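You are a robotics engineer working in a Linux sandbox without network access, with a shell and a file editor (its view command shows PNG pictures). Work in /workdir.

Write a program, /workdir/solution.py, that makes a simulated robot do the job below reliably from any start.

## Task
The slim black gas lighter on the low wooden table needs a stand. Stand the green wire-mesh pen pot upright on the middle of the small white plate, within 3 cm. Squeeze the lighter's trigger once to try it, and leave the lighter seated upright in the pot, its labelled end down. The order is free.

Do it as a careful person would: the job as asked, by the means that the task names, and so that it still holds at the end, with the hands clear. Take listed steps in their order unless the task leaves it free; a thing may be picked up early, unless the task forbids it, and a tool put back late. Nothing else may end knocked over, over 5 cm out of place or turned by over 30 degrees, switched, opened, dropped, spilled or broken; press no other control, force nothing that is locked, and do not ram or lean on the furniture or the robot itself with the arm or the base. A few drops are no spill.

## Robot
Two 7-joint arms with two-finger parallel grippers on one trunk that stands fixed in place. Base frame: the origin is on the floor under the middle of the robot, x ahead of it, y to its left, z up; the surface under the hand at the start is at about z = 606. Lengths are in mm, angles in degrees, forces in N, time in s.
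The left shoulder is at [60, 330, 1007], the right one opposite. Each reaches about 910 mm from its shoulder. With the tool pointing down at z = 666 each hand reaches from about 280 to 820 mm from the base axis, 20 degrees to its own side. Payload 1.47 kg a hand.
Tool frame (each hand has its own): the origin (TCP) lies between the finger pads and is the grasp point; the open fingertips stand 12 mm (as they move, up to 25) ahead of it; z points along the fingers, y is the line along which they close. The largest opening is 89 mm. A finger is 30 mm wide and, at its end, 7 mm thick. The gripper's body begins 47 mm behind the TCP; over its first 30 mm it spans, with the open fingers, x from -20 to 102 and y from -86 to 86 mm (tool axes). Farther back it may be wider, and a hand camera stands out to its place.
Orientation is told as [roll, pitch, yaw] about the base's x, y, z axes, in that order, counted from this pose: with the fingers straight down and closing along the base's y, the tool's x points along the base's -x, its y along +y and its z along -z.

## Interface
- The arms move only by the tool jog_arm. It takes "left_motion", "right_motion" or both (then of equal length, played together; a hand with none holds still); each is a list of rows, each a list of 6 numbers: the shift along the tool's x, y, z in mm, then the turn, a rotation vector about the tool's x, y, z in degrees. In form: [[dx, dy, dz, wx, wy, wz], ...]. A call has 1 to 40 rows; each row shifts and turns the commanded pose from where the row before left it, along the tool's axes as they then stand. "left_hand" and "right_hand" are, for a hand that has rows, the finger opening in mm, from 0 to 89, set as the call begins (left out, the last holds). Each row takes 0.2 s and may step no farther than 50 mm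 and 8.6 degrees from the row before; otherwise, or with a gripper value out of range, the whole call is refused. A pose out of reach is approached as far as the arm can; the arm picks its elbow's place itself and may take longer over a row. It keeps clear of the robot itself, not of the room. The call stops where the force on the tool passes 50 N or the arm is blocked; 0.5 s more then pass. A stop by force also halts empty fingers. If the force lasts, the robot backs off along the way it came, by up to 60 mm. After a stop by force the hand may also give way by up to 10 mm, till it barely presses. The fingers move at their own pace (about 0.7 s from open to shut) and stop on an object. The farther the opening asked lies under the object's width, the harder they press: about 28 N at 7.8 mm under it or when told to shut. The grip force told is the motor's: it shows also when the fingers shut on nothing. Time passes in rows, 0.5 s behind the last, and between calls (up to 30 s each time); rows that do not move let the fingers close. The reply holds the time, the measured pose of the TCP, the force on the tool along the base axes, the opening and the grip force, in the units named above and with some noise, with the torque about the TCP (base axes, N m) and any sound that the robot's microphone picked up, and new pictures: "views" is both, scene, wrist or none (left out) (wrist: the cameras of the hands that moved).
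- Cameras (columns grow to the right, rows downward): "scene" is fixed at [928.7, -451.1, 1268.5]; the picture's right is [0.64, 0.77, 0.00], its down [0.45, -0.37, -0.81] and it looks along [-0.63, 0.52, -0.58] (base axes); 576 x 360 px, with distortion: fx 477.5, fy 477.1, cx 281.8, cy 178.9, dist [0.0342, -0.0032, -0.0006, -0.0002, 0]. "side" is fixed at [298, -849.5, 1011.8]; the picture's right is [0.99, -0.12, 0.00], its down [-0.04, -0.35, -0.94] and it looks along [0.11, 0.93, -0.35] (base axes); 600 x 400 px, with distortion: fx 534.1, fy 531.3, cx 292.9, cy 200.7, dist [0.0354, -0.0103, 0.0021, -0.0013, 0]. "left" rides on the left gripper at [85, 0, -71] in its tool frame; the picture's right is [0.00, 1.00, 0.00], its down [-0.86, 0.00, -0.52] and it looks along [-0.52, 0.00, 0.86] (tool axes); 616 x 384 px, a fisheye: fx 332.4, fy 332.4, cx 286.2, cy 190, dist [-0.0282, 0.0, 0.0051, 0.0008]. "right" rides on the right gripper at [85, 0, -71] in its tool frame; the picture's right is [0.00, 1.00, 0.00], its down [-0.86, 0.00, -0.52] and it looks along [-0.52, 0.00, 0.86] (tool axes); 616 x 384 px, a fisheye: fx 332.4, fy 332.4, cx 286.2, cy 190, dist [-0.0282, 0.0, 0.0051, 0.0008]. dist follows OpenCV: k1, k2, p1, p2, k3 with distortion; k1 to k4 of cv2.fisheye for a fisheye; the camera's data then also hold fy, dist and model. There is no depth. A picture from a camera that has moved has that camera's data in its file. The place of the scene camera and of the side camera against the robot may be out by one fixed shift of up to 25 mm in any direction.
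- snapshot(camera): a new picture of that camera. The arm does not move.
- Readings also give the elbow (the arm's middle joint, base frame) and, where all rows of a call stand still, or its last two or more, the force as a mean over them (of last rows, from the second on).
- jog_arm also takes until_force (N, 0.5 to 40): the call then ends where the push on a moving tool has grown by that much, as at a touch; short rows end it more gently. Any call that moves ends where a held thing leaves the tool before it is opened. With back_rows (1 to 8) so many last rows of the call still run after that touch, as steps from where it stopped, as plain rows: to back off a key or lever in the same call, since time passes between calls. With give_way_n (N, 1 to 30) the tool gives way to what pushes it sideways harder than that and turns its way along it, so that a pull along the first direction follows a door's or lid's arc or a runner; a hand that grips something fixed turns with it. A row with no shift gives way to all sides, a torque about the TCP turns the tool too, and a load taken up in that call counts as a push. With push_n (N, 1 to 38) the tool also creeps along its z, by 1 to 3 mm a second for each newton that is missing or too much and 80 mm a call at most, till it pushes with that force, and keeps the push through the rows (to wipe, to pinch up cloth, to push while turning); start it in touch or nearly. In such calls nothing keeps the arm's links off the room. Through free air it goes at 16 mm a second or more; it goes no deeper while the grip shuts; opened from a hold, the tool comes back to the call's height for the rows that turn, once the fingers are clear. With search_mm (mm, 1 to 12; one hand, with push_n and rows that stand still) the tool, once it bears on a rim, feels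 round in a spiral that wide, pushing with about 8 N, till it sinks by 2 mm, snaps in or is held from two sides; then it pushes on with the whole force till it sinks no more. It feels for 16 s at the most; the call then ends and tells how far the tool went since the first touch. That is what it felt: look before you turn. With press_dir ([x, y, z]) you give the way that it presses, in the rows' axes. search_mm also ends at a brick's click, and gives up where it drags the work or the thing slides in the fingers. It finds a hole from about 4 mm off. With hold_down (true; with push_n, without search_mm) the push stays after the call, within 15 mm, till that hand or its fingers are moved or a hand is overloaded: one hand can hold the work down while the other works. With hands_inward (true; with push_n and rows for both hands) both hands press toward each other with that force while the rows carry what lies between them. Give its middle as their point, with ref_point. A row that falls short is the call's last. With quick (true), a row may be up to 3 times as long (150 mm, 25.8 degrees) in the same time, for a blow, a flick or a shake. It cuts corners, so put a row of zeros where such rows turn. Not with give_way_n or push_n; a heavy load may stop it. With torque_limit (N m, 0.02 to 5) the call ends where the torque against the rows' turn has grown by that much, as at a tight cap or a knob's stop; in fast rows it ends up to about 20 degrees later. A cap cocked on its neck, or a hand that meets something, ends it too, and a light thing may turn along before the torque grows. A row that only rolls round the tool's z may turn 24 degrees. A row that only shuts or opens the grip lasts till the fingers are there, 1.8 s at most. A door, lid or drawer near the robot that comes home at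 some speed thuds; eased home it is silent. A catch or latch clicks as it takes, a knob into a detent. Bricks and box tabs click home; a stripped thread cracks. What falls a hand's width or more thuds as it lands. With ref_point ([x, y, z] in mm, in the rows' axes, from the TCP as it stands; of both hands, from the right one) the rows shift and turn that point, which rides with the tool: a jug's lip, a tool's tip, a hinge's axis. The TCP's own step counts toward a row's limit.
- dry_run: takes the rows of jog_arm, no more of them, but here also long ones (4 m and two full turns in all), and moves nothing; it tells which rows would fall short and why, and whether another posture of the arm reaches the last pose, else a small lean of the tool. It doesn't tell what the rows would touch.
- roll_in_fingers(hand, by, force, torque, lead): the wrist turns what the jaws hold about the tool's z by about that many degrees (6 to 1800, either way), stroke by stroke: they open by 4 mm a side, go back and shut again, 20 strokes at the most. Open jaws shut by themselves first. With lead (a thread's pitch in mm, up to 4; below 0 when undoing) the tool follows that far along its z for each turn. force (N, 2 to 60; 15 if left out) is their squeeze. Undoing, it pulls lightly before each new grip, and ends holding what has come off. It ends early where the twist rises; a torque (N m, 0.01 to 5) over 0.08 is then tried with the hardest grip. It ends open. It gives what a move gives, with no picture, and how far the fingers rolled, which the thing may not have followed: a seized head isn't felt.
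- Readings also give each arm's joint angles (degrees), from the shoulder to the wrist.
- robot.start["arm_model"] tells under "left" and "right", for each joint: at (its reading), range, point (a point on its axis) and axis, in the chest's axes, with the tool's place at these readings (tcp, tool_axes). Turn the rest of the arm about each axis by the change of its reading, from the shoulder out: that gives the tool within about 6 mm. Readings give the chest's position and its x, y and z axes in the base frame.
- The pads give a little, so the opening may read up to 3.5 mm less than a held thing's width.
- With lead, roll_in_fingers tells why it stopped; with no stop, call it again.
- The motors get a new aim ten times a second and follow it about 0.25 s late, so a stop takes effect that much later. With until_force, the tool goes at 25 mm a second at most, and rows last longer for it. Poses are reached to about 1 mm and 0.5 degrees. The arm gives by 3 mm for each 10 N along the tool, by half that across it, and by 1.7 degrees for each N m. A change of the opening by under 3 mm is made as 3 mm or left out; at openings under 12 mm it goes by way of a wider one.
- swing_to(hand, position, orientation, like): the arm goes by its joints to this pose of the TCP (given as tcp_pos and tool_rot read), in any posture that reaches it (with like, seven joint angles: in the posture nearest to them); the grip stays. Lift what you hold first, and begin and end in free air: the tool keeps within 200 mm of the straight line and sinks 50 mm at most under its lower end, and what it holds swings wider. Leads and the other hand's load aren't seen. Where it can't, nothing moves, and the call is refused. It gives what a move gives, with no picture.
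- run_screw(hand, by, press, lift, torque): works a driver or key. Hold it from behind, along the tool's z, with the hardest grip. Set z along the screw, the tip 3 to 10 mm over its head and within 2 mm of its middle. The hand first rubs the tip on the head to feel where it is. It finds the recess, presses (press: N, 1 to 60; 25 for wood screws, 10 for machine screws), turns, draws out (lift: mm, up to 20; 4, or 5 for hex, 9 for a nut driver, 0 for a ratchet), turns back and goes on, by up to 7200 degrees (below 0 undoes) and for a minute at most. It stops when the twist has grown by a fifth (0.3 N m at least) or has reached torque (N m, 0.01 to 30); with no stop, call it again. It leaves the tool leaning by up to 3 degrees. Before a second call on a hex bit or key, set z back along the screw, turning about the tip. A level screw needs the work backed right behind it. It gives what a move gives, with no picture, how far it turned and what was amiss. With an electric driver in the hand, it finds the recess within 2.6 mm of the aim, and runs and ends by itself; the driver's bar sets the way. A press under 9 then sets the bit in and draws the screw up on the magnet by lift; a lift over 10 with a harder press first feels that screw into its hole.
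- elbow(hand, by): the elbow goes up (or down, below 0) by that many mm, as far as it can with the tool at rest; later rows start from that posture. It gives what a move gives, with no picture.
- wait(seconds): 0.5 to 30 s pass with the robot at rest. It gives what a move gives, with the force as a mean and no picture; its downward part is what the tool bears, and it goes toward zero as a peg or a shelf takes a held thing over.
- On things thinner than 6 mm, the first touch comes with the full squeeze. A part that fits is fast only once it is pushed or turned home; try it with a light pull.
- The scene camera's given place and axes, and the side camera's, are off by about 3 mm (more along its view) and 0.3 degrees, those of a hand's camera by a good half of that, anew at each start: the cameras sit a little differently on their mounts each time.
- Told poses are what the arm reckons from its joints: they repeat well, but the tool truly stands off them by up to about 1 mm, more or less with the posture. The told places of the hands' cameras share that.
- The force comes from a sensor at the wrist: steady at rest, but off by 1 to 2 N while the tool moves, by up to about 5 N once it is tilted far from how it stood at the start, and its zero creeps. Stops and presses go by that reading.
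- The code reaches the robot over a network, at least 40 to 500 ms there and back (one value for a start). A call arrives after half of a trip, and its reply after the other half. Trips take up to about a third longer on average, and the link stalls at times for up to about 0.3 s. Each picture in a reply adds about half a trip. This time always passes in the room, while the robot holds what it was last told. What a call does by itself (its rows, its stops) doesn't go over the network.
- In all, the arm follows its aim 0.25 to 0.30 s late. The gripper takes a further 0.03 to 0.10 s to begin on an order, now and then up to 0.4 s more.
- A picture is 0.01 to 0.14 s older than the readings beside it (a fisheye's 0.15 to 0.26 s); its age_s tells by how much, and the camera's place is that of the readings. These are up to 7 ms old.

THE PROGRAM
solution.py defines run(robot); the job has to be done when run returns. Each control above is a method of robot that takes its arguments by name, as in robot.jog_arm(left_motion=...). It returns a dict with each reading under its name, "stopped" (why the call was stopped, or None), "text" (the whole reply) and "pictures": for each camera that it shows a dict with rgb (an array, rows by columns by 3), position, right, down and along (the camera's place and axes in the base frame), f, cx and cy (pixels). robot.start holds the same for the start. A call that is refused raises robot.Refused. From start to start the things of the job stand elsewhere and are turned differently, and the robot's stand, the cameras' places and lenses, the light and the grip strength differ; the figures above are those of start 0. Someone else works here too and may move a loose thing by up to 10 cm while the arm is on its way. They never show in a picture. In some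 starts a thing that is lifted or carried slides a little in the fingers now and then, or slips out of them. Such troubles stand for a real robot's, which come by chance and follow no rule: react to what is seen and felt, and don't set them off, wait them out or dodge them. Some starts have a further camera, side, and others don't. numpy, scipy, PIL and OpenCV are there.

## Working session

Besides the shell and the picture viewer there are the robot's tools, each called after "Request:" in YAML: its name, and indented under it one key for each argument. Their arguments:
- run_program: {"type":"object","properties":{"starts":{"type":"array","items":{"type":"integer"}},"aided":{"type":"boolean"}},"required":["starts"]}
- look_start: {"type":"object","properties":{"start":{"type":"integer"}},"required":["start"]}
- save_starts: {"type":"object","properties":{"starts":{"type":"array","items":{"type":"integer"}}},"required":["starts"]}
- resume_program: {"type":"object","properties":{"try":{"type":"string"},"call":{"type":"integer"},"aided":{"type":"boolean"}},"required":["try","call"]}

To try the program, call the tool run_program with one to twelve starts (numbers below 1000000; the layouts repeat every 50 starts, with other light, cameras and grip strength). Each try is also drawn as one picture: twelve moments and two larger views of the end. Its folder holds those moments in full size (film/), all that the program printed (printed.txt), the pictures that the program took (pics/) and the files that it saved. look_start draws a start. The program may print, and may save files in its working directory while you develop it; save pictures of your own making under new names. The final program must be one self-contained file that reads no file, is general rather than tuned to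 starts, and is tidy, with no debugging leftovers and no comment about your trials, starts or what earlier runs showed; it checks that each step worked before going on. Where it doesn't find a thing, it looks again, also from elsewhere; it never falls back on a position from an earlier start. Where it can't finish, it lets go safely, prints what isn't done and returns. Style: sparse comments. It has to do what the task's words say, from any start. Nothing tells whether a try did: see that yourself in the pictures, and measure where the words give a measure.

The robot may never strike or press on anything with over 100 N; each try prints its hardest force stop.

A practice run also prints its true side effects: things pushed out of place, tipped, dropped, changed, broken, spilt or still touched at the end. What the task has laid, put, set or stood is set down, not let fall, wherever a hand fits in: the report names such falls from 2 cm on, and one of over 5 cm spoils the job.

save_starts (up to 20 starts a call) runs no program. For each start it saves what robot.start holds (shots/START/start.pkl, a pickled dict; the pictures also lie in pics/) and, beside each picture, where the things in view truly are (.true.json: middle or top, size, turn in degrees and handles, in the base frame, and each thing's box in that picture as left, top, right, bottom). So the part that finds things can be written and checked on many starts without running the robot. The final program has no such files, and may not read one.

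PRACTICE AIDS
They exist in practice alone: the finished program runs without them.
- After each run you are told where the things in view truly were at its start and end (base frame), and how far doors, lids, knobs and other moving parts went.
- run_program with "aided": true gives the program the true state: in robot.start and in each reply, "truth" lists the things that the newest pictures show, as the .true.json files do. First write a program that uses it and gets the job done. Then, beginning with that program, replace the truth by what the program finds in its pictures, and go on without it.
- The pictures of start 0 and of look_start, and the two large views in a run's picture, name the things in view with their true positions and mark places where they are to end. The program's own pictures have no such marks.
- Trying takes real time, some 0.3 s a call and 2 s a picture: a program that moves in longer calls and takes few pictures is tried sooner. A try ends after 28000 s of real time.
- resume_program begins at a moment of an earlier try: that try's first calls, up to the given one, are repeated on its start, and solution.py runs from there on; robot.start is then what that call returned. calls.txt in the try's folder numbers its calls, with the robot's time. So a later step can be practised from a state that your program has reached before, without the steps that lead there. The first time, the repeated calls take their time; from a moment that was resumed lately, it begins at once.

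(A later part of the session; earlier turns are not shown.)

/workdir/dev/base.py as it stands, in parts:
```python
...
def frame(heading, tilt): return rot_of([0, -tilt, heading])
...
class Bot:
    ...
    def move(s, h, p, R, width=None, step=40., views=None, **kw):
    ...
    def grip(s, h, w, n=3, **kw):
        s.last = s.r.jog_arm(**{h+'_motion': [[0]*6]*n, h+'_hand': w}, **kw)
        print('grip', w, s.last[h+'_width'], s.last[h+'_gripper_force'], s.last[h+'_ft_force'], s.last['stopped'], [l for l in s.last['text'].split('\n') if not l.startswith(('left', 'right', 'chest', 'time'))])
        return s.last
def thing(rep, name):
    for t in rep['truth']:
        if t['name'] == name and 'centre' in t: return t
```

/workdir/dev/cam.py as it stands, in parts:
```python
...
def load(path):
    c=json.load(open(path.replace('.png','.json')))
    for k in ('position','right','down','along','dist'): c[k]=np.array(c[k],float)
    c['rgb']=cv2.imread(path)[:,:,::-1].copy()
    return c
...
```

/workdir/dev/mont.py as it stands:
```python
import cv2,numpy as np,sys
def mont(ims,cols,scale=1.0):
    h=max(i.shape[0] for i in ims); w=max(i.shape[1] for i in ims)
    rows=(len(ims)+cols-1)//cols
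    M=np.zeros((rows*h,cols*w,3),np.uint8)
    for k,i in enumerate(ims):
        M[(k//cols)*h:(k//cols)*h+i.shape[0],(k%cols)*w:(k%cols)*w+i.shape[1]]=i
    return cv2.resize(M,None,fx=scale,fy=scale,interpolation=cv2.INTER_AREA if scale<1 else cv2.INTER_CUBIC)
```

View /workdir/v/a.png

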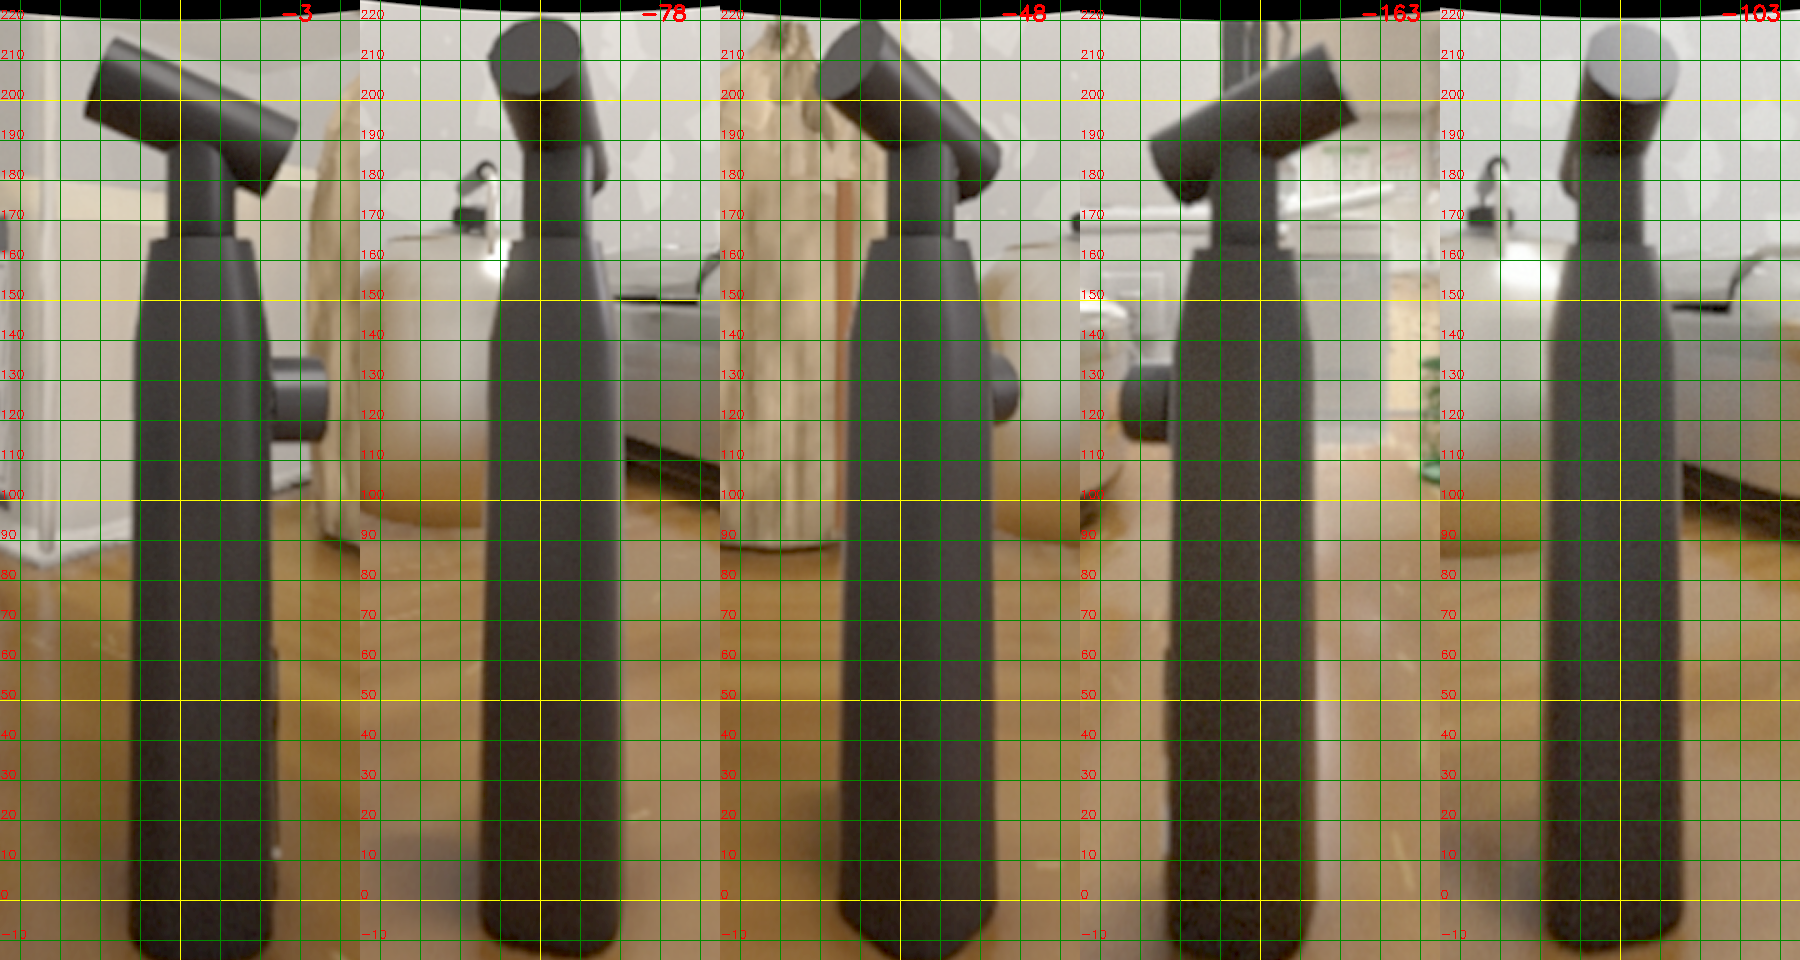

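```bash
cd /workdir; cat > dev/kin.py <<'E'
import numpy as np
from scipy.spatial.transform import Rotation as Rot
class Kin:
    def __init__(s,m,chest):
        s.at=np.radians(m['at']); s.lim=np.radians(m['range']); s.pt=np.array(m['point'])+chest; s.ax=np.array(m['axis']); s.ax/=np.linalg.norm(s.ax,axis=1)[:,None]
        s.tcp=np.array(m['tcp'])+chest; s.R=Rot.from_matrix(np.array(m['tool_axes']).T).as_matrix()
    def fk(s,q):
        R=np.eye(3); t=np.zeros(3); P=[];A=[]
        for i in range(7):
            P.append(R@s.pt[i]+t); A.append(R@s.ax[i])
            r=Rot.from_rotvec(s.ax[i]*(q[i]-s.at[i])).as_matrix()
            t=t+R@(s.pt[i]-r@s.pt[i]); R=R@r
        return R@s.tcp+t,R@s.R,np.array(P),np.array(A)
    def ik(s,q,p,R,it=30,lam=1e-4,wr=1.0):
        q=q.copy()
        for _ in range(it):
            a,B,P,A=s.fk(q)
            e=np.r_[(p-a)/1000,wr*Rot.from_matrix(R@B.T).as_rotvec()]
            if np.abs(e).max()<1e-5: break
            J=np.r_[np.cross(A,a-P).T/1000,wr*A.T]
            q+=J.T@np.linalg.solve(J@J.T+lam*np.eye(6),e)
        return q
E
python3 - <<'E'
import sys,pickle,re; sys.path.insert(0,'dev')
from kin import *; from base import *
for st in (4,29):
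    d=pickle.load(open(f'shots/{st}/start.pkl','rb')); k=Kin(d['arm_model']['left'],np.array(d['chest position']))
    q=k.at.copy()
    for l in open(f'runs/003_start{st}/printed.txt'):
        m=re.search(r'J (\[.*?\])',l)
        if not m: continue
        q1=np.radians(eval(m.group(1))); p1,R1,P,A=k.fk(q1); p0,R0_,_,_=k.fk(q)
        w=Rot.from_matrix(R1@R0_.T).as_rotvec(); qq=q.copy()
        for t in np.linspace(0,1,40): qq=k.ik(qq,p0+(p1-p0)*t,Rot.from_rotvec(w*t).as_matrix()@R0_)
        print(p1.round(),np.degrees(q1).round(),np.degrees(qq-q1).round(),P[3].round(),k.fk(qq)[2][3].round())
        q=q1
for st in range(30):
    d=pickle.load(open(f'shots/{st}/start.pkl','rb')); print(st,d['left_elbow'],d['right_elbow'],end=' | ')
E
```

```text
[594. 169. 950.] [ -28.   27.   54.   97.  -23.   69. -148.] [-0.  0.  0. -0. -0.  0.  0.] [ 221.  366. 1255.] [ 221.  367. 1255.]
[391. 146. 950.] [  -2.  -48.   50.  169.   16.   12. -147.] [ -3.  -3.   7.  -1.  15.   2. -11.] [-132.  282. 1229.] [-142.  266. 1216.]
[435. 145. 769.] [   4.   11.   27.  150. -129.   32.  -27.] [-82. -54.  95.  12. 134. -67. -96.] [ 159.  299. 1286.] [  57.  104. 1201.]
[446. 183. 772.] [ -57.   26.   66.  149. -174.   21.  -39.] [ 46. -17. -37.   1. -19.   1.  39.] [ 182.  429. 1260.] [ 158.  323. 1288.]
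[446. 169. 773.] [ -54.   26.   65.  149. -172.   22.  -40.] [ 0. -0. -0. -0. -0. -0.  0.] [ 186.  422. 1260.] [ 186.  421. 1261.]
[449. 156. 776.] [ -52.   27.   65.  147. -172.   21.  -43.] [ 1. -1. -0. -0. -1. -0.  1.] [ 192.  422. 1258.] [ 191.  418. 1259.]
[451. 156. 779.] [ -52.   27.   65.  146. -175.   19.  -42.] [-1.  1.  1.  0.  1.  0. -2.] [ 191.  420. 1259.] [ 191.  425. 1257.]
[439. 126. 770.] [ -23.   27.   63.  147. -108.   57.  -37.] [ 0. -0. -0. -0.  0. -0.  0.] [ 222.  347. 1256.] [ 221.  346. 1257.]
[458.  93. 770.] [ -4.  42.  57. 125. -85.  80. -30.] [-0.  0.  0. -0. -0.  0.  0.] [ 279.  301. 1207.] [ 279.  301. 1207.]
[558. 130. 949.] [ -13.   17.   39.  103.  -12.   65. -150.] [-0.  0.  0.  0. -0.  0.  0.] [ 189.  326. 1275.] [ 189.  326. 1275.]
[412.  99. 951.] [  -9.  -38.   53.  160.   -7.   11. -127.] [-0. -0.  1.  0.  2. -0. -1.] [ -88.  264. 1257.] [ -89.  262. 1255.]
[457. 101. 770.] [ -73.  -50.  117.  154.   -7.  -27. -109.] [ 0. -1. -1. -0. -2. -0.  2.] [  36.   88. 1179.] [  34.   87. 1177.]
[465. 137. 770.] [-102.  -56.  118.  154.  -33.  -67. -128.] [ 0. -1. -0. -0. -0. -0.  1.] [ 159.   90. 1152.] [ 158.   88. 1150.]
[494. 166. 770.] [-131.  -61.  122.  132.  -62.  -83. -146.] [ 4. -6. -4. -1.  3. -6.  4.] [ 269.  155. 1125.] [ 265.  135. 1099.]
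[530. 178. 769.] [-152.  -66.  132.   95.  -89.  -87. -149.] [ 5. -6. -9. -0.  7. -8.  1.] [ 328.  232. 1093.] [ 325.  209. 1066.]
[479. 151. 770.] [-128.  -46.  131.  147.  -49.  -67. -150.] [-0.  0.  0.  0.  0.  0. -0.] [ 235.  169. 1186.] [ 235.  171. 1187.]
[459.  81. 770.] [ -65.  -53.  121.  145.   33.   -3. -126.] [ 0. -0.  0. -0.  0.  0. -0.] [  -5.   84. 1161.] [  -5.   84. 1161.]
[477.  48. 771.] [ -65.  -73.  111.  119.   33.   41. -101.] [-0.  1.  0.  0. -1. -0.  1.] [ -18.   51. 1077.] [ -16.   52. 1081.]
0 [195.1, 361.1, 1271.0] [205.9, -416.0, 1251.1] | 1 [133.0, 300.0, 1293.9] [149.9, -517.2, 1220.0] | 2 [157.0, 312.9, 1287.9] [147.0, -359.1, 1290.0] | 3 [166.1, 342.0, 1285.1] [191.0, -450.0, 1245.9] | 4 [230.9, 370.9, 1247.0] [37.1, -343.0, 1304.0] | 5 [130.0, 308.1, 1296.1] [206.9, -456.2, 1232.8] | 6 [172.9, 294.1, 1279.9] [52.9, -475.0, 1266.9] | 7 [68.0, 370.0, 1302.1] [250.8, -355.8, 1232.9] | 8 [198.9, 327.0, 1270.1] [161.1, -414.1, 1274.0] | 9 [170.9, 296.9, 1281.0] [143.1, -477.0, 1252.0] | 10 [204.9, 339.1, 1266.7] [63.9, -377.1, 1301.0] | 11 [-16.0, 411.8, 1283.0] [207.0, -343.0, 1266.0] | 12 [185.9, 306.0, 1276.1] [137.0, -488.1, 1246.9] | 13 [175.1, 246.0, 1267.9] [230.2, -337.9, 1251.0] | 14 [79.1, 308.9, 1303.0] [255.0, -449.0, 1197.0] | 15 [150.0, 309.0, 1290.0] [89.0, -480.0, 1261.9] | 16 [222.9, 367.2, 1253.0] [169.1, -493.0, 1231.2] | 17 [100.2, 320.8, 1301.9] [266.0, -387.0, 1214.8] | 18 [9.9, 435.1, 1281.0] [118.9, -309.1, 1297.9] | 19 [118.8, 322.1, 1298.8] [218.0, -458.1, 1224.0] | 20 [143.2, 308.1, 1292.0] [256.8, -451.1, 1194.2] | 21 [249.2, 259.0, 1225.1] [25.1, -522.0, 1231.9] | 22 [261.9, 360.1, 1224.1] [111.9, -441.1, 1278.1] | 23 [-12.0, 450.0, 1270.1] [246.9, -379.0, 1233.1] | 24 [177.0, 298.9, 1279.0] [37.1, -405.2, 1294.1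] | 25 [110.1, 307.8, 1299.9] [45.0, -421.8, 1290.0] | 26 [110.7, 320.0, 1299.9] [56.9, -367.0, 1301.9] | 27 [185.0, 354.1, 1276.0] [245.0, -454.1, 1204.1] | 28 [221.8, 406.1, 1245.0] [292.9, -383.9, 1183.9] | 29 [217.9, 329.8, 1259.9] [17.1, -457.0, 1273.0] | 
```

View /workdir/runs/003_start4/film.png

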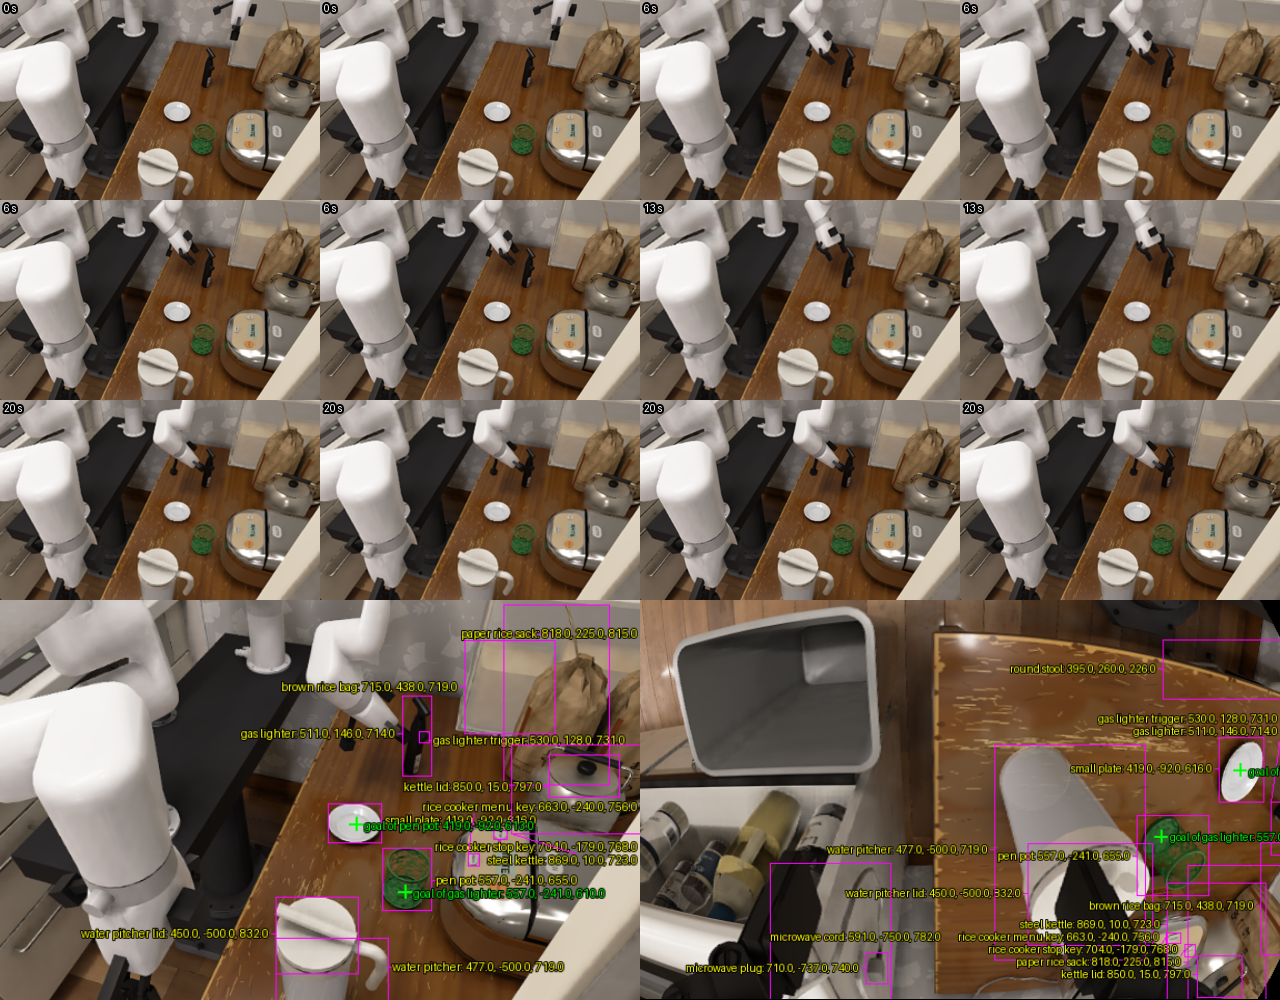

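```bash
cd /workdir; cat > dev/e2.py <<'E'
import sys
def run(robot):
    sys_out = sys.stdout; sys.stdout = open('log.txt', 'w')
    try: go(robot)
    finally: sys.stdout.close(); sys.stdout = sys_out
def go(robot):
    b = Bot(robot)
    def tr(n):
        t = thing(b.last, n); print('   TRUE', n, t and {k: t[k] for k in ('centre', 'yaw', 'tilt', 'now') if k in t}); return t
    t = thing(robot.start, 'gas lighter'); yaw = t['yaw']
    yh = np.array([-np.sin(np.radians(yaw)), np.cos(np.radians(yaw)), 0])
    L = np.array(t['centre']) - 2*yh
    P = np.array(thing(robot.start, 'pen pot')['centre']); D = np.array(thing(robot.start, 'small plate')['centre'])
    R = frame(0, 0)
    b.move('right', [P[0], P[1]-39, 800], R, 40, views='wrist')
    b.move('right', [P[0], P[1]-39, 694], R, views='wrist')
    b.grip('right', 0, views='both'); tr('pen pot')
    b.move('right', [P[0], P[1]-39, 730], R, views='both'); tr('pen pot')
    b.move('right', [D[0], D[1]-39, 730], R, views='both'); tr('pen pot')
    b.move('right', [D[0], D[1]-39, 690], R, until_force=4, views='both'); tr('pen pot')
    b.grip('right', 30, views='wrist'); tr('pen pot')
    b.move('right', [D[0], D[1]-39, 800], R, views='wrist'); tr('pen pot')
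    b.move('right', [450, -200, 850], frame(45, 45), 89)
    hd = (yaw+180) % 180-90
    R = frame(hd, 0)
    b.move('left', [L[0], L[1], 900], R, 55, views='wrist')
    b.move('left', [L[0], L[1], 800], R, views='wrist')
    robot.snapshot(camera='right')
    b.grip('left', 0, views='both'); tr('gas lighter')
    b.move('left', [L[0], L[1], 925], R, views='both'); tr('gas lighter')
    R = frame(-45, 0)
    b.move('left', [D[0], D[1], 925], R, views='both'); tr('gas lighter')
    robot.snapshot(camera='right')
    b.move('left', [D[0], D[1], 825], R)
    b.move('left', [D[0], D[1], 800], R, until_force=3, views='both'); tr('gas lighter'); tr('pen pot')
    robot.snapshot(camera='right')
    b.grip('left', 55, views='wrist'); tr('gas lighter')
    robot.snapshot(camera='right')
    b.move('left', [D[0], D[1], 900], R, views='wrist'); tr('gas lighter')
    b.move('left', [450, 230, 950], frame(0, 0))
    T = np.array([D[0], D[1], 617+125+4]); R = frame(45, 52)
    t = tr('gas lighter trigger'); T[:2] -= 7*np.array(t['axis'][:2])
    b.move('right', T-R[:, 2]*90, R, 75, views='wrist')
    b.move('right', T-R[:, 2]*5, R, views='wrist')
    robot.snapshot(camera='left')
    for w in (56, 52, 49, 46, 43, 40, 0):
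        b.grip('right', w, views='wrist'); tr('gas lighter trigger'); tr('gas lighter')
    robot.snapshot(camera='left'); robot.snapshot(camera='side')
    b.grip('right', 75, views='wrist'); tr('gas lighter trigger'); tr('gas lighter')
    b.move('right', T-R[:, 2]*120, R, views='both'); tr('gas lighter')
E
cat dev/base.py dev/e2.py > solution.py
```

```text
(no output)
```

Request:
run_program:
  starts: [2]
  aided: true

```text
start 2: the program ran to its end; ended at 63 s after 37 calls; force stops 0; side effects: pen pot tipped; pen pot was let fall 2 cm into its place; picture: runs/004_start2/film.png
truly, at the start (base frame, mm): pen pot middle [494.0, -235.0, 655.0], turned 68.0 degrees; small plate middle [520.0, 14.0, 616.0], turned -67.0 degrees; gas lighter middle [581.0, 242.0, 714.0], turned -57.0 degrees; gas lighter trigger middle [559.0, 228.0, 731.0], slid to -0.0 (shut 0.0, open 2.0); pen pot top [494.0, -235.0, 610.0], turned 68.0 degrees; rice cooker menu key middle [663.0, -240.0, 756.0], slid to -0.0 (shut 0.0, open 2.0); rice cooker stop key middle [704.0, -179.0, 768.0], slid to -0.0 (shut 0.0, open 2.0); rice cooker cook key middle [704.0, -301.0, 768.0], slid to -0.0 (shut 0.0, open 2.0); rice cooker lid release button middle [784.0, -240.0, 790.0], slid to -0.0 (shut 0.0, open 2.0); water pitcher lid middle [450.0, -500.0, 832.0], turned to -0.0 degrees (shut 0.0, open 100.0); paper rice sack middle [818.0, 225.0, 815.0], turned -12.0 degrees; large measuring beaker middle [672.0, 440.0, 1108.0], turned 0.0 degrees; rice cooker middle [815.0, -240.0, 693.0], turned -90.0 degrees; rice bin lid middle [808.0, 438.0, 999.0], turned 0.0 degrees; water pitcher middle [477.0, -500.0, 719.0], turned 0.0 degrees; brown rice bag middle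 [715.0, 438.0, 719.0], turned 0.0 degrees
truly, at the end (base frame, mm): pen pot middle [450.0, -187.0, 646.0], turned 40.0 degrees; small plate middle [520.0, 14.0, 616.0], turned -67.0 degrees; gas lighter middle [521.0, 12.0, 718.0], turned -135.0 degrees; gas lighter trigger middle [502.0, 30.0, 735.0], slid to -0.0 (shut 0.0, open 2.0); pen pot top [421.0, -152.0, 646.0], turned 40.0 degrees; rice cooker stop key middle [704.0, -179.0, 768.0], slid to -0.0 (shut 0.0, open 2.0); rice cooker menu key middle [663.0, -240.0, 756.0], slid to -0.0 (shut 0.0, open 2.0); large measuring beaker middle [672.0, 440.0, 1108.0], turned 0.0 degrees; rice cooker cook key middle [704.0, -301.0, 768.0], slid to -0.0 (shut 0.0, open 2.0); rice cooker lid release button middle [784.0, -240.0, 790.0], slid to -0.0 (shut 0.0, open 2.0); kettle lid middle [850.0, 15.0, 797.0], turned 0.0 degrees; brown rice bag middle [715.0, 438.0, 719.0], turned 0.0 degrees; rice cooker middle [815.0, -240.0, 693.0], turned -90.0 degrees; rice bin lid middle [808.0, 438.0, 999.0], turned 0.0 degrees; paper rice sack middle [818.0, 225.0, 815.0], turned -12.0 degrees; steel kettle middle [869.0, 10.0, 723.0], turned 165.0 degrees
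truly, parts that move: gas lighter trigger slides from 0 (shut) to 2 (open) mm: -0 at the start, -0 to 1.8 on the way, -0 at the end; rice cooker menu key slides from 0 (shut) to 2 (open) mm: -0 at the start, -0 to -0 on the way, -0 at the end; rice cooker stop key slides from 0 (shut) to 2 (open) mm: -0 at the start, -0 to -0 on the way, -0 at the end; rice cooker cook key slides from 0 (shut) to 2 (open) mm: -0 at the start, -0 to -0 on the way, -0 at the end; rice cooker lid release button slides from 0 (shut) to 2 (open) mm: -0 at the start, -0 to -0 on the way, -0 at the end; water pitcher lid turns from 0 (shut) to 100 (open) degrees: -0 at the start, -0 to -0 on the way, -0 at the end; rice cooker lid turns from 0 (shut) to 85 (open) degrees: 1.1 at the start, 1.1 to 1.1 on the way, 1.1 at the end
```

```bash
cd /workdir; sed -e 's/ J \[[^]]*\] E \[[^]]*\]//' runs/004_start2/log.txt | cut -c1-230; ls runs/004_start2/pics/*.png | xargs -n1 basename | tr '\n' ' '
```

```text
right to [ 494. -274.  800.] err [-0.6 -0.1 -0.2] 0.1 None F [0.1, 0.2, 0.4] w 40.3 0.0
right to [ 494. -274.  694.] err [ 1.4 -0.6  0.9] 0.1 None F [-0.1, 0.1, 0.7] w 40.3 0.1
grip 0 0.0 20.1 [0.0, 0.2, 0.4] None []
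   TRUE pen pot {'centre': [450.0, -187.0, 646.0], 'yaw': 40.0, 'tilt': 90}
right to [ 494. -274.  730.] err [0.6 0.4 0.3] 0.1 None F [0.5, 0.1, 0.5] w 0.0 20.4
   TRUE pen pot {'centre': [450.0, -187.0, 646.0], 'yaw': 40.0, 'tilt': 90}
right to [520. -25. 730.] err [ 2.1 -1.3  0.4] 0.1 None F [0.1, -0.2, 0.8] w 0.0 20.2
   TRUE pen pot {'centre': [450.0, -187.0, 646.0], 'yaw': 40.0, 'tilt': 90}
right to [520. -25. 690.] err [-0.9  0.8  0.4] 0.1 None F [0.0, 0.1, 0.4] w 0.0 20.4
   TRUE pen pot {'centre': [450.0, -187.0, 646.0], 'yaw': 40.0, 'tilt': 90}
grip 30 29.9 0.0 [-0.1, 0.1, 0.4] None []
   TRUE pen pot {'centre': [450.0, -187.0, 646.0], 'yaw': 40.0, 'tilt': 90}
right to [520. -25. 800.] err [-0.4  0.5 -0.6] 0.4 None F [0.1, 0.6, 0.5] w 29.9 0.0
   TRUE pen pot {'centre': [450.0, -187.0, 646.0], 'yaw': 40.0, 'tilt': 90}
right to [ 450 -200  850] err [-0.6  0.   1.5] 0.4 None F [0.8, -1.5, 0.5] w 88.4 0.1
left to [579. 241. 900.] err [-0.  -0.4 -0.4] 0.2 None F [0.1, 0.0, 0.0] w 54.9 0.1
left to [579. 241. 800.] err [-0.   0.5  0.1] 0.3 None F [0.1, -0.1, -0.1] w 54.9 0.0
grip 0 21.6 27.7 [0.1, -0.3, -0.2] None []
   TRUE gas lighter {'centre': [581.0, 242.0, 714.0], 'yaw': -57.0, 'tilt': 0}
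left to [579. 241. 925.] err [-0.4  0.2  0.6] 0.4 None F [0.2, -0.2, -1.5] w 21.6 28.6
   TRUE gas lighter {'centre': [581.0, 242.0, 838.0], 'yaw': -57.0, 'tilt': 1}
left to [520.  14. 925.] err [ 0.   0.2 -2. ] 0.2 None F [-0.2, -0.2, -2.0] w 21.6 27.6
   TRUE gas lighter {'centre': [521.0, 13.0, 832.0], 'yaw': -135.0, 'tilt': 1}
left to [520.  14. 825.] err [ 0.1 -0.3  0.8] 0.1 None F [0.7, -0.4, -1.4] w 21.6 27.7
left to [520.  14. 800.] err [0.2 0.4 8.4] 0.4 stopped in row 1 (left hand): the force on the tool changed by as much as was asked; the commanded pose now lies on the row's line, as far along as the tool got F [-0.1, 0.2, 0.0] w 2
   TRUE gas lighter {'centre': [520.0, 13.0, 718.0], 'yaw': -135.0, 'tilt': 1}
   TRUE pen pot {'centre': [450.0, -187.0, 646.0], 'yaw': 40.0, 'tilt': 90}
grip 55 54.9 0.1 [0.1, -0.1, -0.1] None []
   TRUE gas lighter {'centre': [519.0, 15.0, 718.0], 'yaw': -135.0, 'tilt': 0}
left to [520.  14. 900.] err [-0.6  0.3  0.1] 0.2 None F [0.0, -0.2, -0.2] w 54.9 0.0
   TRUE gas lighter {'centre': [519.0, 14.0, 718.0], 'yaw': -135.0, 'tilt': 0}
left to [450 230 950] err [-0.4  0.1 -0.3] 0.2 None F [0.4, -0.3, -0.3] w 54.9 0.0
   TRUE gas lighter trigger {'centre': [501.0, 33.0, 735.0], 'now': -0.0}
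right to [465. -31. 801.] err [ 0.5 -0.2  0.1] 0.4 None F [0.6, -1.1, 0.7] w 74.4 0.1
right to [512.  16. 749.] err [0.2 0.7 0.3] 0.4 None F [0.5, -1.3, 1.0] w 74.4 0.1
grip 56 55.6 0.0 [0.4, -1.4, 1.0] None []
   TRUE gas lighter trigger {'centre': [501.0, 33.0, 735.0], 'now': -0.0}
   TRUE gas lighter {'centre': [519.0, 14.0, 718.0], 'yaw': -135.0, 'tilt': 0}
grip 52 51.5 0.3 [0.3, -1.3, 1.0] None []
   TRUE gas lighter trigger {'centre': [501.0, 33.0, 735.0], 'now': -0.0}
   TRUE gas lighter {'centre': [519.0, 14.0, 718.0], 'yaw': -135.0, 'tilt': 0}
grip 49 48.9 0.2 [0.3, -1.2, 1.2] None []
   TRUE gas lighter trigger {'centre': [502.0, 32.0, 735.0], 'now': -0.0}
   TRUE gas lighter {'centre': [520.0, 13.0, 718.0], 'yaw': -135.0, 'tilt': 1}
grip 46 46.3 8.9 [0.6, -1.4, 1.5] stopped in row 3 (right hand): the held thing left the tool; the commanded pose is now the measured one ['heard: click', 'stopped in row 3 (right hand): the held thing left the tool; the commanded
   TRUE gas lighter trigger {'centre': [503.0, 30.0, 735.0], 'now': 0.6}
   TRUE gas lighter {'centre': [521.0, 12.0, 718.0], 'yaw': -135.0, 'tilt': 0}
grip 43 45.2 16.4 [0.3, -1.1, 0.9] None ['heard: click, click']
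   TRUE gas lighter trigger {'centre': [503.0, 30.0, 735.0], 'now': 1.8}
   TRUE gas lighter {'centre': [520.0, 13.0, 718.0], 'yaw': -135.0, 'tilt': 0}
grip 40 45.2 16.7 [0.3, -1.0, 1.0] None []
   TRUE gas lighter trigger {'centre': [503.0, 30.0, 735.0], 'now': 1.8}
   TRUE gas lighter {'centre': [520.0, 13.0, 718.0], 'yaw': -135.0, 'tilt': 0}
grip 0 45.2 27.2 [0.6, -1.2, 1.0] None []
   TRUE gas lighter trigger {'centre': [503.0, 30.0, 735.0], 'now': 1.8}
   TRUE gas lighter {'centre': [520.0, 13.0, 718.0], 'yaw': -135.0, 'tilt': 0}
grip 75 75.7 0.1 [0.7, -1.6, 0.8] None []
   TRUE gas lighter trigger {'centre': [502.0, 30.0, 735.0], 'now': -0.0}
   TRUE gas lighter {'centre': [521.0, 12.0, 718.0], 'yaw': -135.0, 'tilt': 0}
right to [448. -48. 820.] err [ 0.4 -0.3 -0.8] 0.2 None F [0.9, -0.8, 1.2] w 75.7 0.1
   TRUE gas lighter {'centre': [521.0, 12.0, 718.0], 'yaw': -135.0, 'tilt': 0}
000_left.png 000_right.png 000_scene.png 000_side.png 001_right.png 002_right.png 003_right.png 003_scene.png 004_right.png 004_scene.png 005_right.png 005_scene.png 006_right.png 006_scene.png 007_right.png 008_right.png 011_left.png 012_left.png 013_right.png 014_left.png 014_scene.png 015_left.png 015_scene.png 016_left.png 016_scene.png 017_right.png 019_left.png 019_scene.png 020_right.png 021_left.png 022_right.png 023_left.png 026_right.png 027_right.png 028_left.png 029_right.png 031_right.png 032_right.png 033_right.png 034_right.png 036_right.png 037_right.png 038_left.png 039_side.png 040_right.png 042_right.png 042_scene.png 
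```

View /workdir/runs/004_start2/film.png

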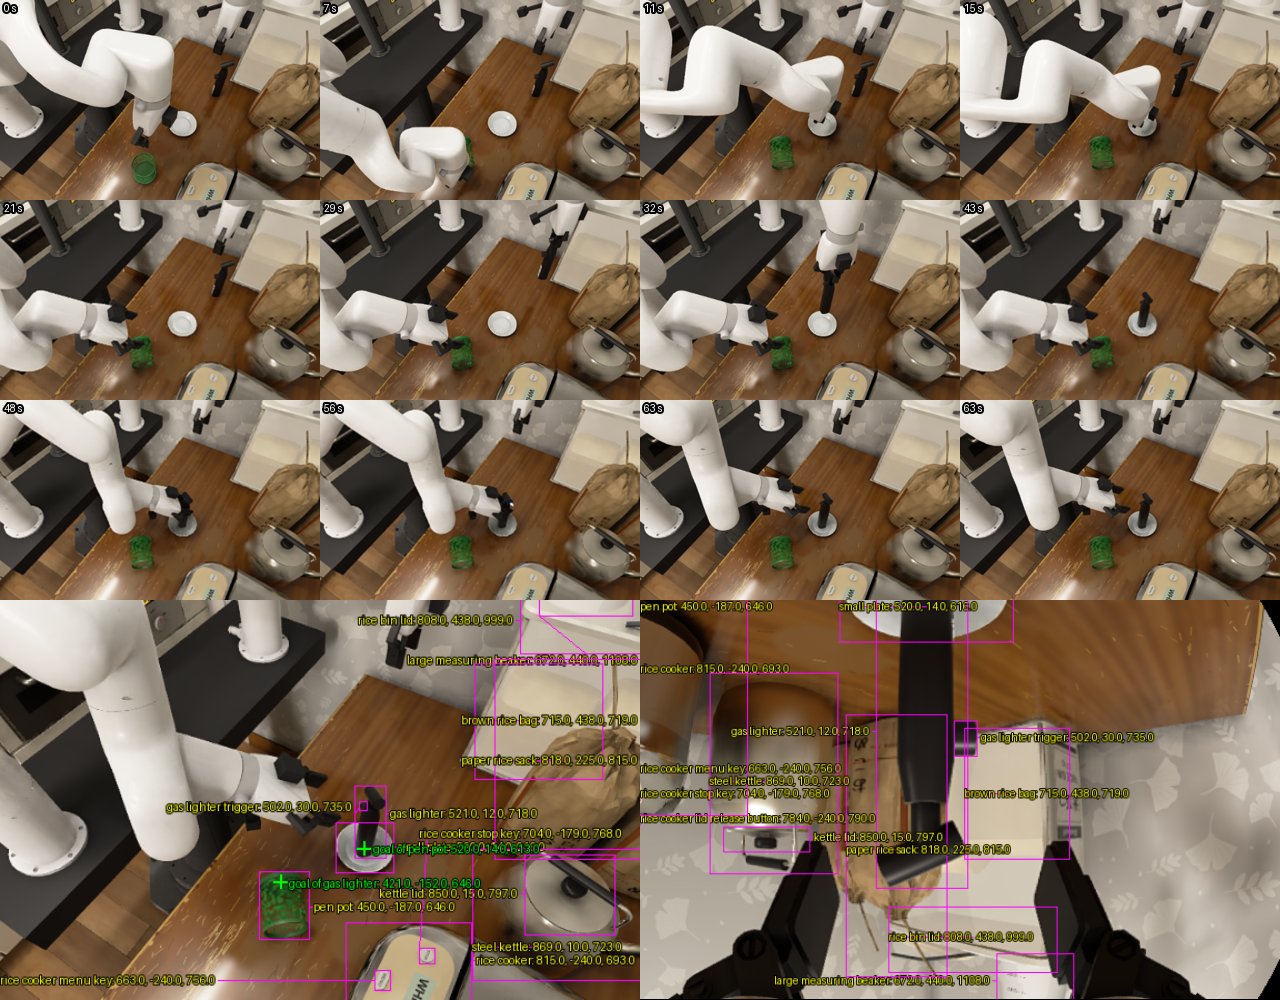

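```bash
cd /workdir; python3 - <<'E'
import sys,glob; sys.path.insert(0,'dev')
from mont import *
fs=['001_right','002_right','003_right','013_right','017_right','020_right','014_left','019_left','038_left']
cv2.imwrite('v/a.png',mont([cv2.imread(f'runs/004_start2/pics/{f}.png') for f in fs],3,1.0))
E
```

```text
(no output)
```

View /workdir/v/a.png

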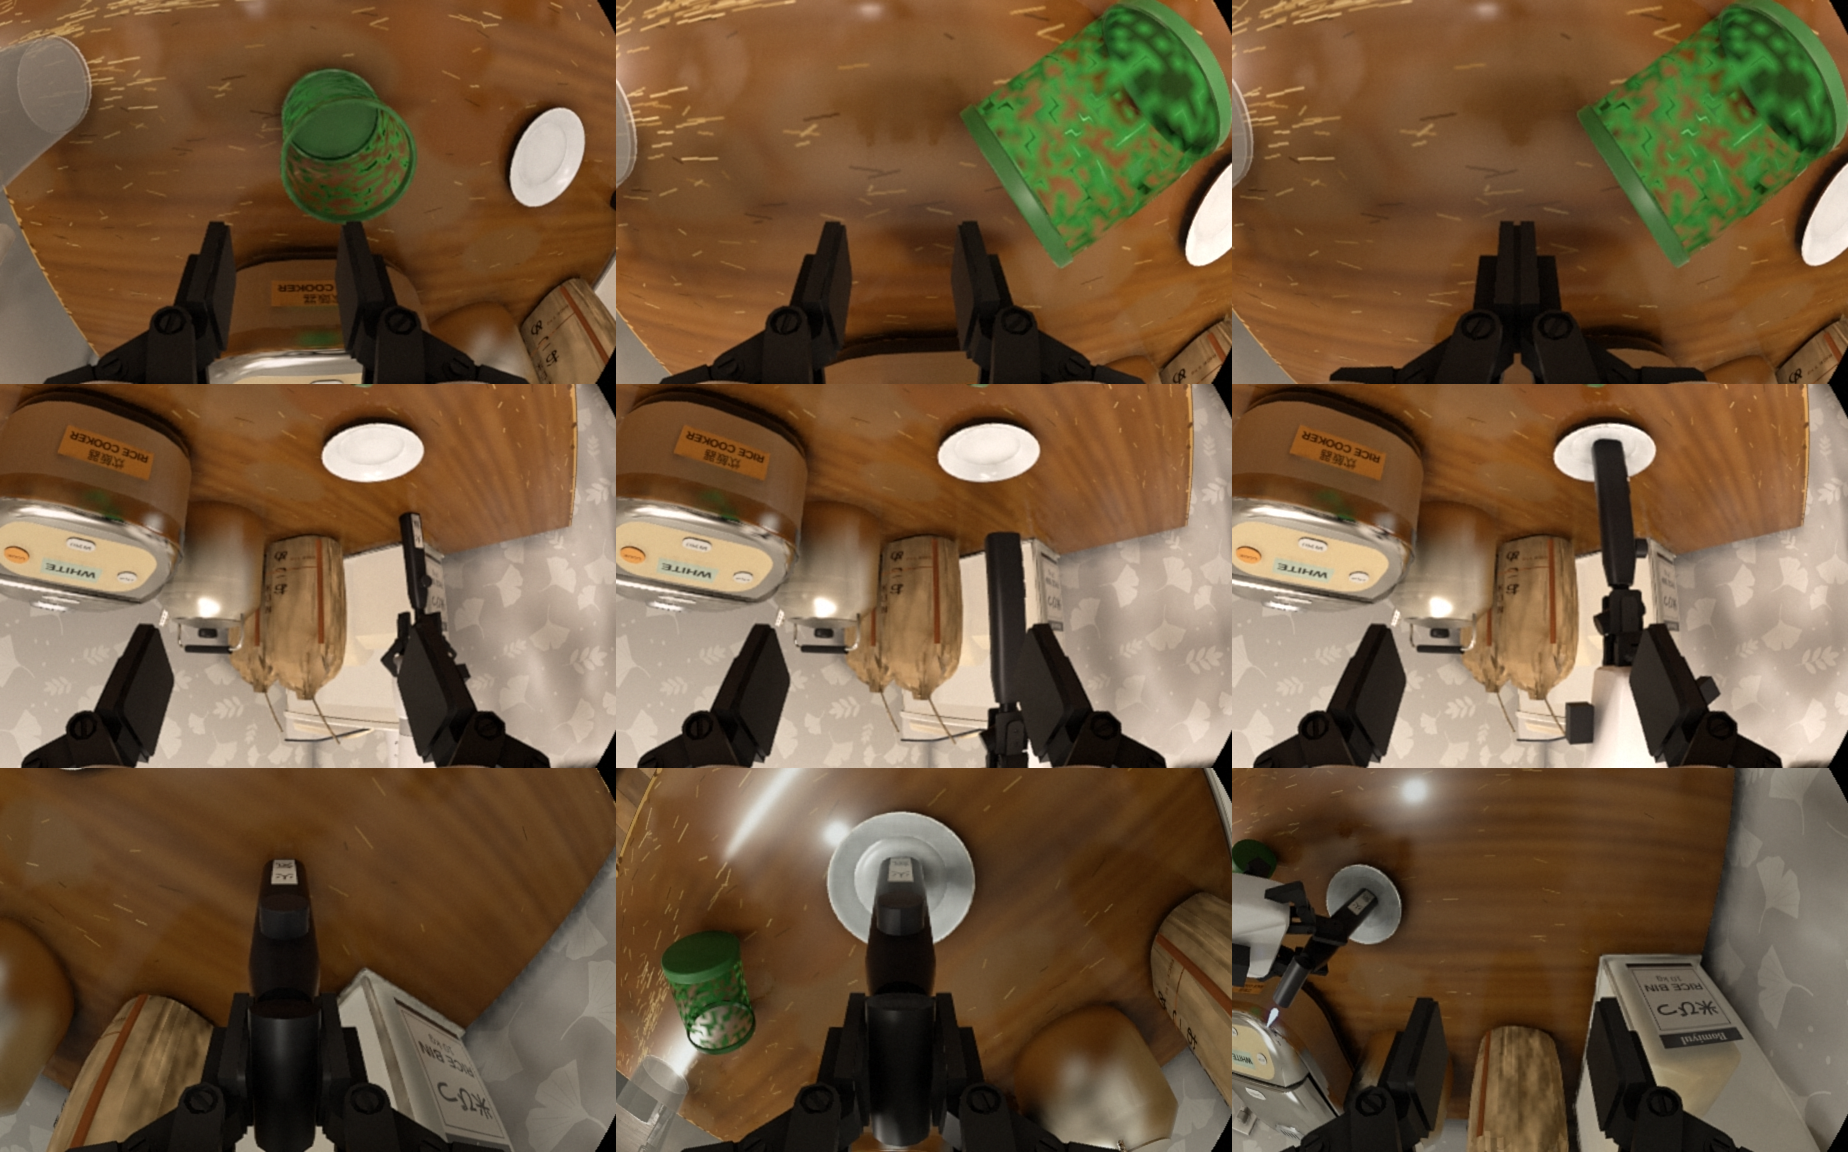

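```bash
cd /workdir; cat > dev/hdr.py <<'E'
import sys
def run(robot):
    sys_out = sys.stdout; sys.stdout = open('log.txt', 'w')
    try: go(robot)
    finally: sys.stdout.close(); sys.stdout = sys_out
E
cat > dev/e3.py <<'E'
def go(robot):
    b = Bot(robot)
    def tr(n):
        t = thing(b.last, n); print('   TRUE', n, t and {k: t[k] for k in ('centre', 'yaw', 'tilt', 'now') if k in t}); return t
    tr('pen pot')
    R = frame(0, 0)
    for z in (770, 745, 735, 725, 715, 705, 694):
        b.move('right', [494, -274, z], R, views='wrist'); tr('pen pot')
    robot.snapshot(camera='side')
E
cat dev/base.py dev/hdr.py dev/e3.py > solution.py
```

```text
(no output)
```

Request:
resume_program:
  try: "004_start2"
  call: 1
  aided: true

```text
start 2: the program ran to its end; ended at 10 s after 8 calls; force stops 0; side effects: none; picture: runs/005_start2/film.png
truly, at the start (base frame, mm): pen pot middle [494.0, -235.0, 655.0], turned 68.0 degrees; small plate middle [520.0, 14.0, 616.0], turned -67.0 degrees; gas lighter middle [581.0, 242.0, 714.0], turned -57.0 degrees; gas lighter trigger middle [559.0, 228.0, 731.0], slid to -0.0 (shut 0.0, open 2.0); pen pot top [494.0, -235.0, 610.0], turned 68.0 degrees; rice cooker menu key middle [663.0, -240.0, 756.0], slid to -0.0 (shut 0.0, open 2.0); rice cooker stop key middle [704.0, -179.0, 768.0], slid to -0.0 (shut 0.0, open 2.0); rice cooker cook key middle [704.0, -301.0, 768.0], slid to -0.0 (shut 0.0, open 2.0); rice cooker lid release button middle [784.0, -240.0, 790.0], slid to -0.0 (shut 0.0, open 2.0); water pitcher lid middle [450.0, -500.0, 832.0], turned to -0.0 degrees (shut 0.0, open 100.0); paper rice sack middle [818.0, 225.0, 815.0], turned -12.0 degrees; large measuring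 beaker middle [672.0, 440.0, 1108.0], turned 0.0 degrees; rice cooker middle [815.0, -240.0, 693.0], turned -90.0 degrees; rice bin lid middle [808.0, 438.0, 999.0], turned 0.0 degrees; water pitcher middle [477.0, -500.0, 719.0], turned 0.0 degrees; brown rice bag middle [715.0, 438.0, 719.0], turned 0.0 degrees
truly, at the end (base frame, mm): pen pot middle [449.0, -177.0, 655.0], turned 68.0 degrees; small plate middle [520.0, 14.0, 616.0], turned -67.0 degrees; gas lighter middle [581.0, 242.0, 714.0], turned -57.0 degrees; gas lighter trigger middle [559.0, 228.0, 731.0], slid to -0.0 (shut 0.0, open 2.0); pen pot top [449.0, -177.0, 610.0], turned 68.0 degrees; rice cooker menu key middle [663.0, -240.0, 756.0], slid to -0.0 (shut 0.0, open 2.0); rice cooker cook key middle [704.0, -301.0, 768.0], slid to -0.0 (shut 0.0, open 2.0); water pitcher middle [477.0, -500.0, 719.0], turned 0.0 degrees; rice cooker stop key middle [704.0, -179.0, 768.0], slid to -0.0 (shut 0.0, open 2.0); water pitcher lid middle [450.0, -500.0, 832.0], turned to -0.0 degrees (shut 0.0, open 100.0); rice cooker middle [815.0, -240.0, 693.0], turned -90.0 degrees; rice cooker lid release button middle [784.0, -240.0, 790.0], slid to -0.0 (shut 0.0, open 2.0); paper rice sack middle [818.0, 225.0, 815.0], turned -12.0 degrees; large measuring beaker middle [672.0, 440.0, 1108.0], turned 0.0 degrees; rice bin lid middle [808.0, 438.0, 999.0], turned 0.0 degrees; brown rice bag middle [715.0, 438.0, 719.0], turned 0.0 degrees
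truly, parts that move: gas lighter trigger slides from 0 (shut) to 2 (open) mm: -0 at the start, -0 to -0 on the way, -0 at the end; rice cooker menu key slides from 0 (shut) to 2 (open) mm: -0 at the start, -0 to -0 on the way, -0 at the end; rice cooker stop key slides from 0 (shut) to 2 (open) mm: -0 at the start, -0 to -0 on the way, -0 at the end; rice cooker cook key slides from 0 (shut) to 2 (open) mm: -0 at the start, -0 to -0 on the way, -0 at the end; rice cooker lid release button slides from 0 (shut) to 2 (open) mm: -0 at the start, -0 to -0 on the way, -0 at the end; water pitcher lid turns from 0 (shut) to 100 (open) degrees: -0 at the start, -0 to -0 on the way, -0 at the end
```

```bash
cd /workdir; sed -e 's/ J \[[^]]*\] E \[[^]]*\]//' runs/005_start2/log.txt | cut -c1-230; cat runs/005_start2/calls.txt; cat runs/004_start2/calls.txt | head -5; ls runs/005_start2/pics/*.png | xargs -n1 basename | tr '\n' ' '
```

```text
   TRUE pen pot {'centre': [494.0, -235.0, 655.0], 'yaw': 68.0, 'tilt': 0}
right to [ 494 -274  770] err [0.5 0.1 0.4] 0.2 None F [-0.1, -0.5, 0.4] w 40.3 0.1
   TRUE pen pot {'centre': [486.0, -225.0, 655.0], 'yaw': 68.0, 'tilt': 0}
right to [ 494 -274  745] err [-0.4  0.9  0. ] 0.2 None F [0.1, 0.2, -0.1] w 40.3 0.1
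   TRUE pen pot {'centre': [449.0, -177.0, 655.0], 'yaw': 68.0, 'tilt': 0}
right to [ 494 -274  735] err [ 0.4 -0.9 -0.1] 0.5 None F [0.2, -0.1, 0.5] w 40.3 0.0
   TRUE pen pot {'centre': [449.0, -177.0, 655.0], 'yaw': 68.0, 'tilt': 0}
right to [ 494 -274  725] err [ 0.3 -0.1 -0.1] 0.2 None F [-0.1, 0.0, 0.2] w 40.3 0.0
   TRUE pen pot {'centre': [449.0, -177.0, 655.0], 'yaw': 68.0, 'tilt': 0}
right to [ 494 -274  715] err [0.2 0.1 0.4] 0.2 None F [0.2, -0.3, 0.4] w 40.3 0.0
   TRUE pen pot {'centre': [449.0, -177.0, 655.0], 'yaw': 68.0, 'tilt': 0}
right to [ 494 -274  705] err [-0.3  0.  -0.2] 0.2 None F [-0.1, 0.0, 0.8] w 40.3 0.0
   TRUE pen pot {'centre': [449.0, -177.0, 655.0], 'yaw': 68.0, 'tilt': 0}
right to [ 494 -274  694] err [-0.3  0.1  0.2] 0.5 None F [0.2, -0.1, 0.3] w 40.3 0.0
   TRUE pen pot {'centre': [449.0, -177.0, 655.0], 'yaw': 68.0, 'tilt': 0}
1 1.7 s jog_arm
2 2.8 s jog_arm
3 3.9 s jog_arm
4 5.0 s jog_arm
5 6.1 s jog_arm
6 7.2 s jog_arm
7 8.3 s jog_arm
8 9.5 s jog_arm
9 9.9 s snapshot
1 1.7 s jog_arm
2 4.0 s jog_arm
3 6.7 s jog_arm
4 8.0 s jog_arm
5 11.2 s jog_arm
001_right.png 002_right.png 003_right.png 004_right.png 005_right.png 007_right.png 008_right.png 009_right.png 010_side.png 
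```

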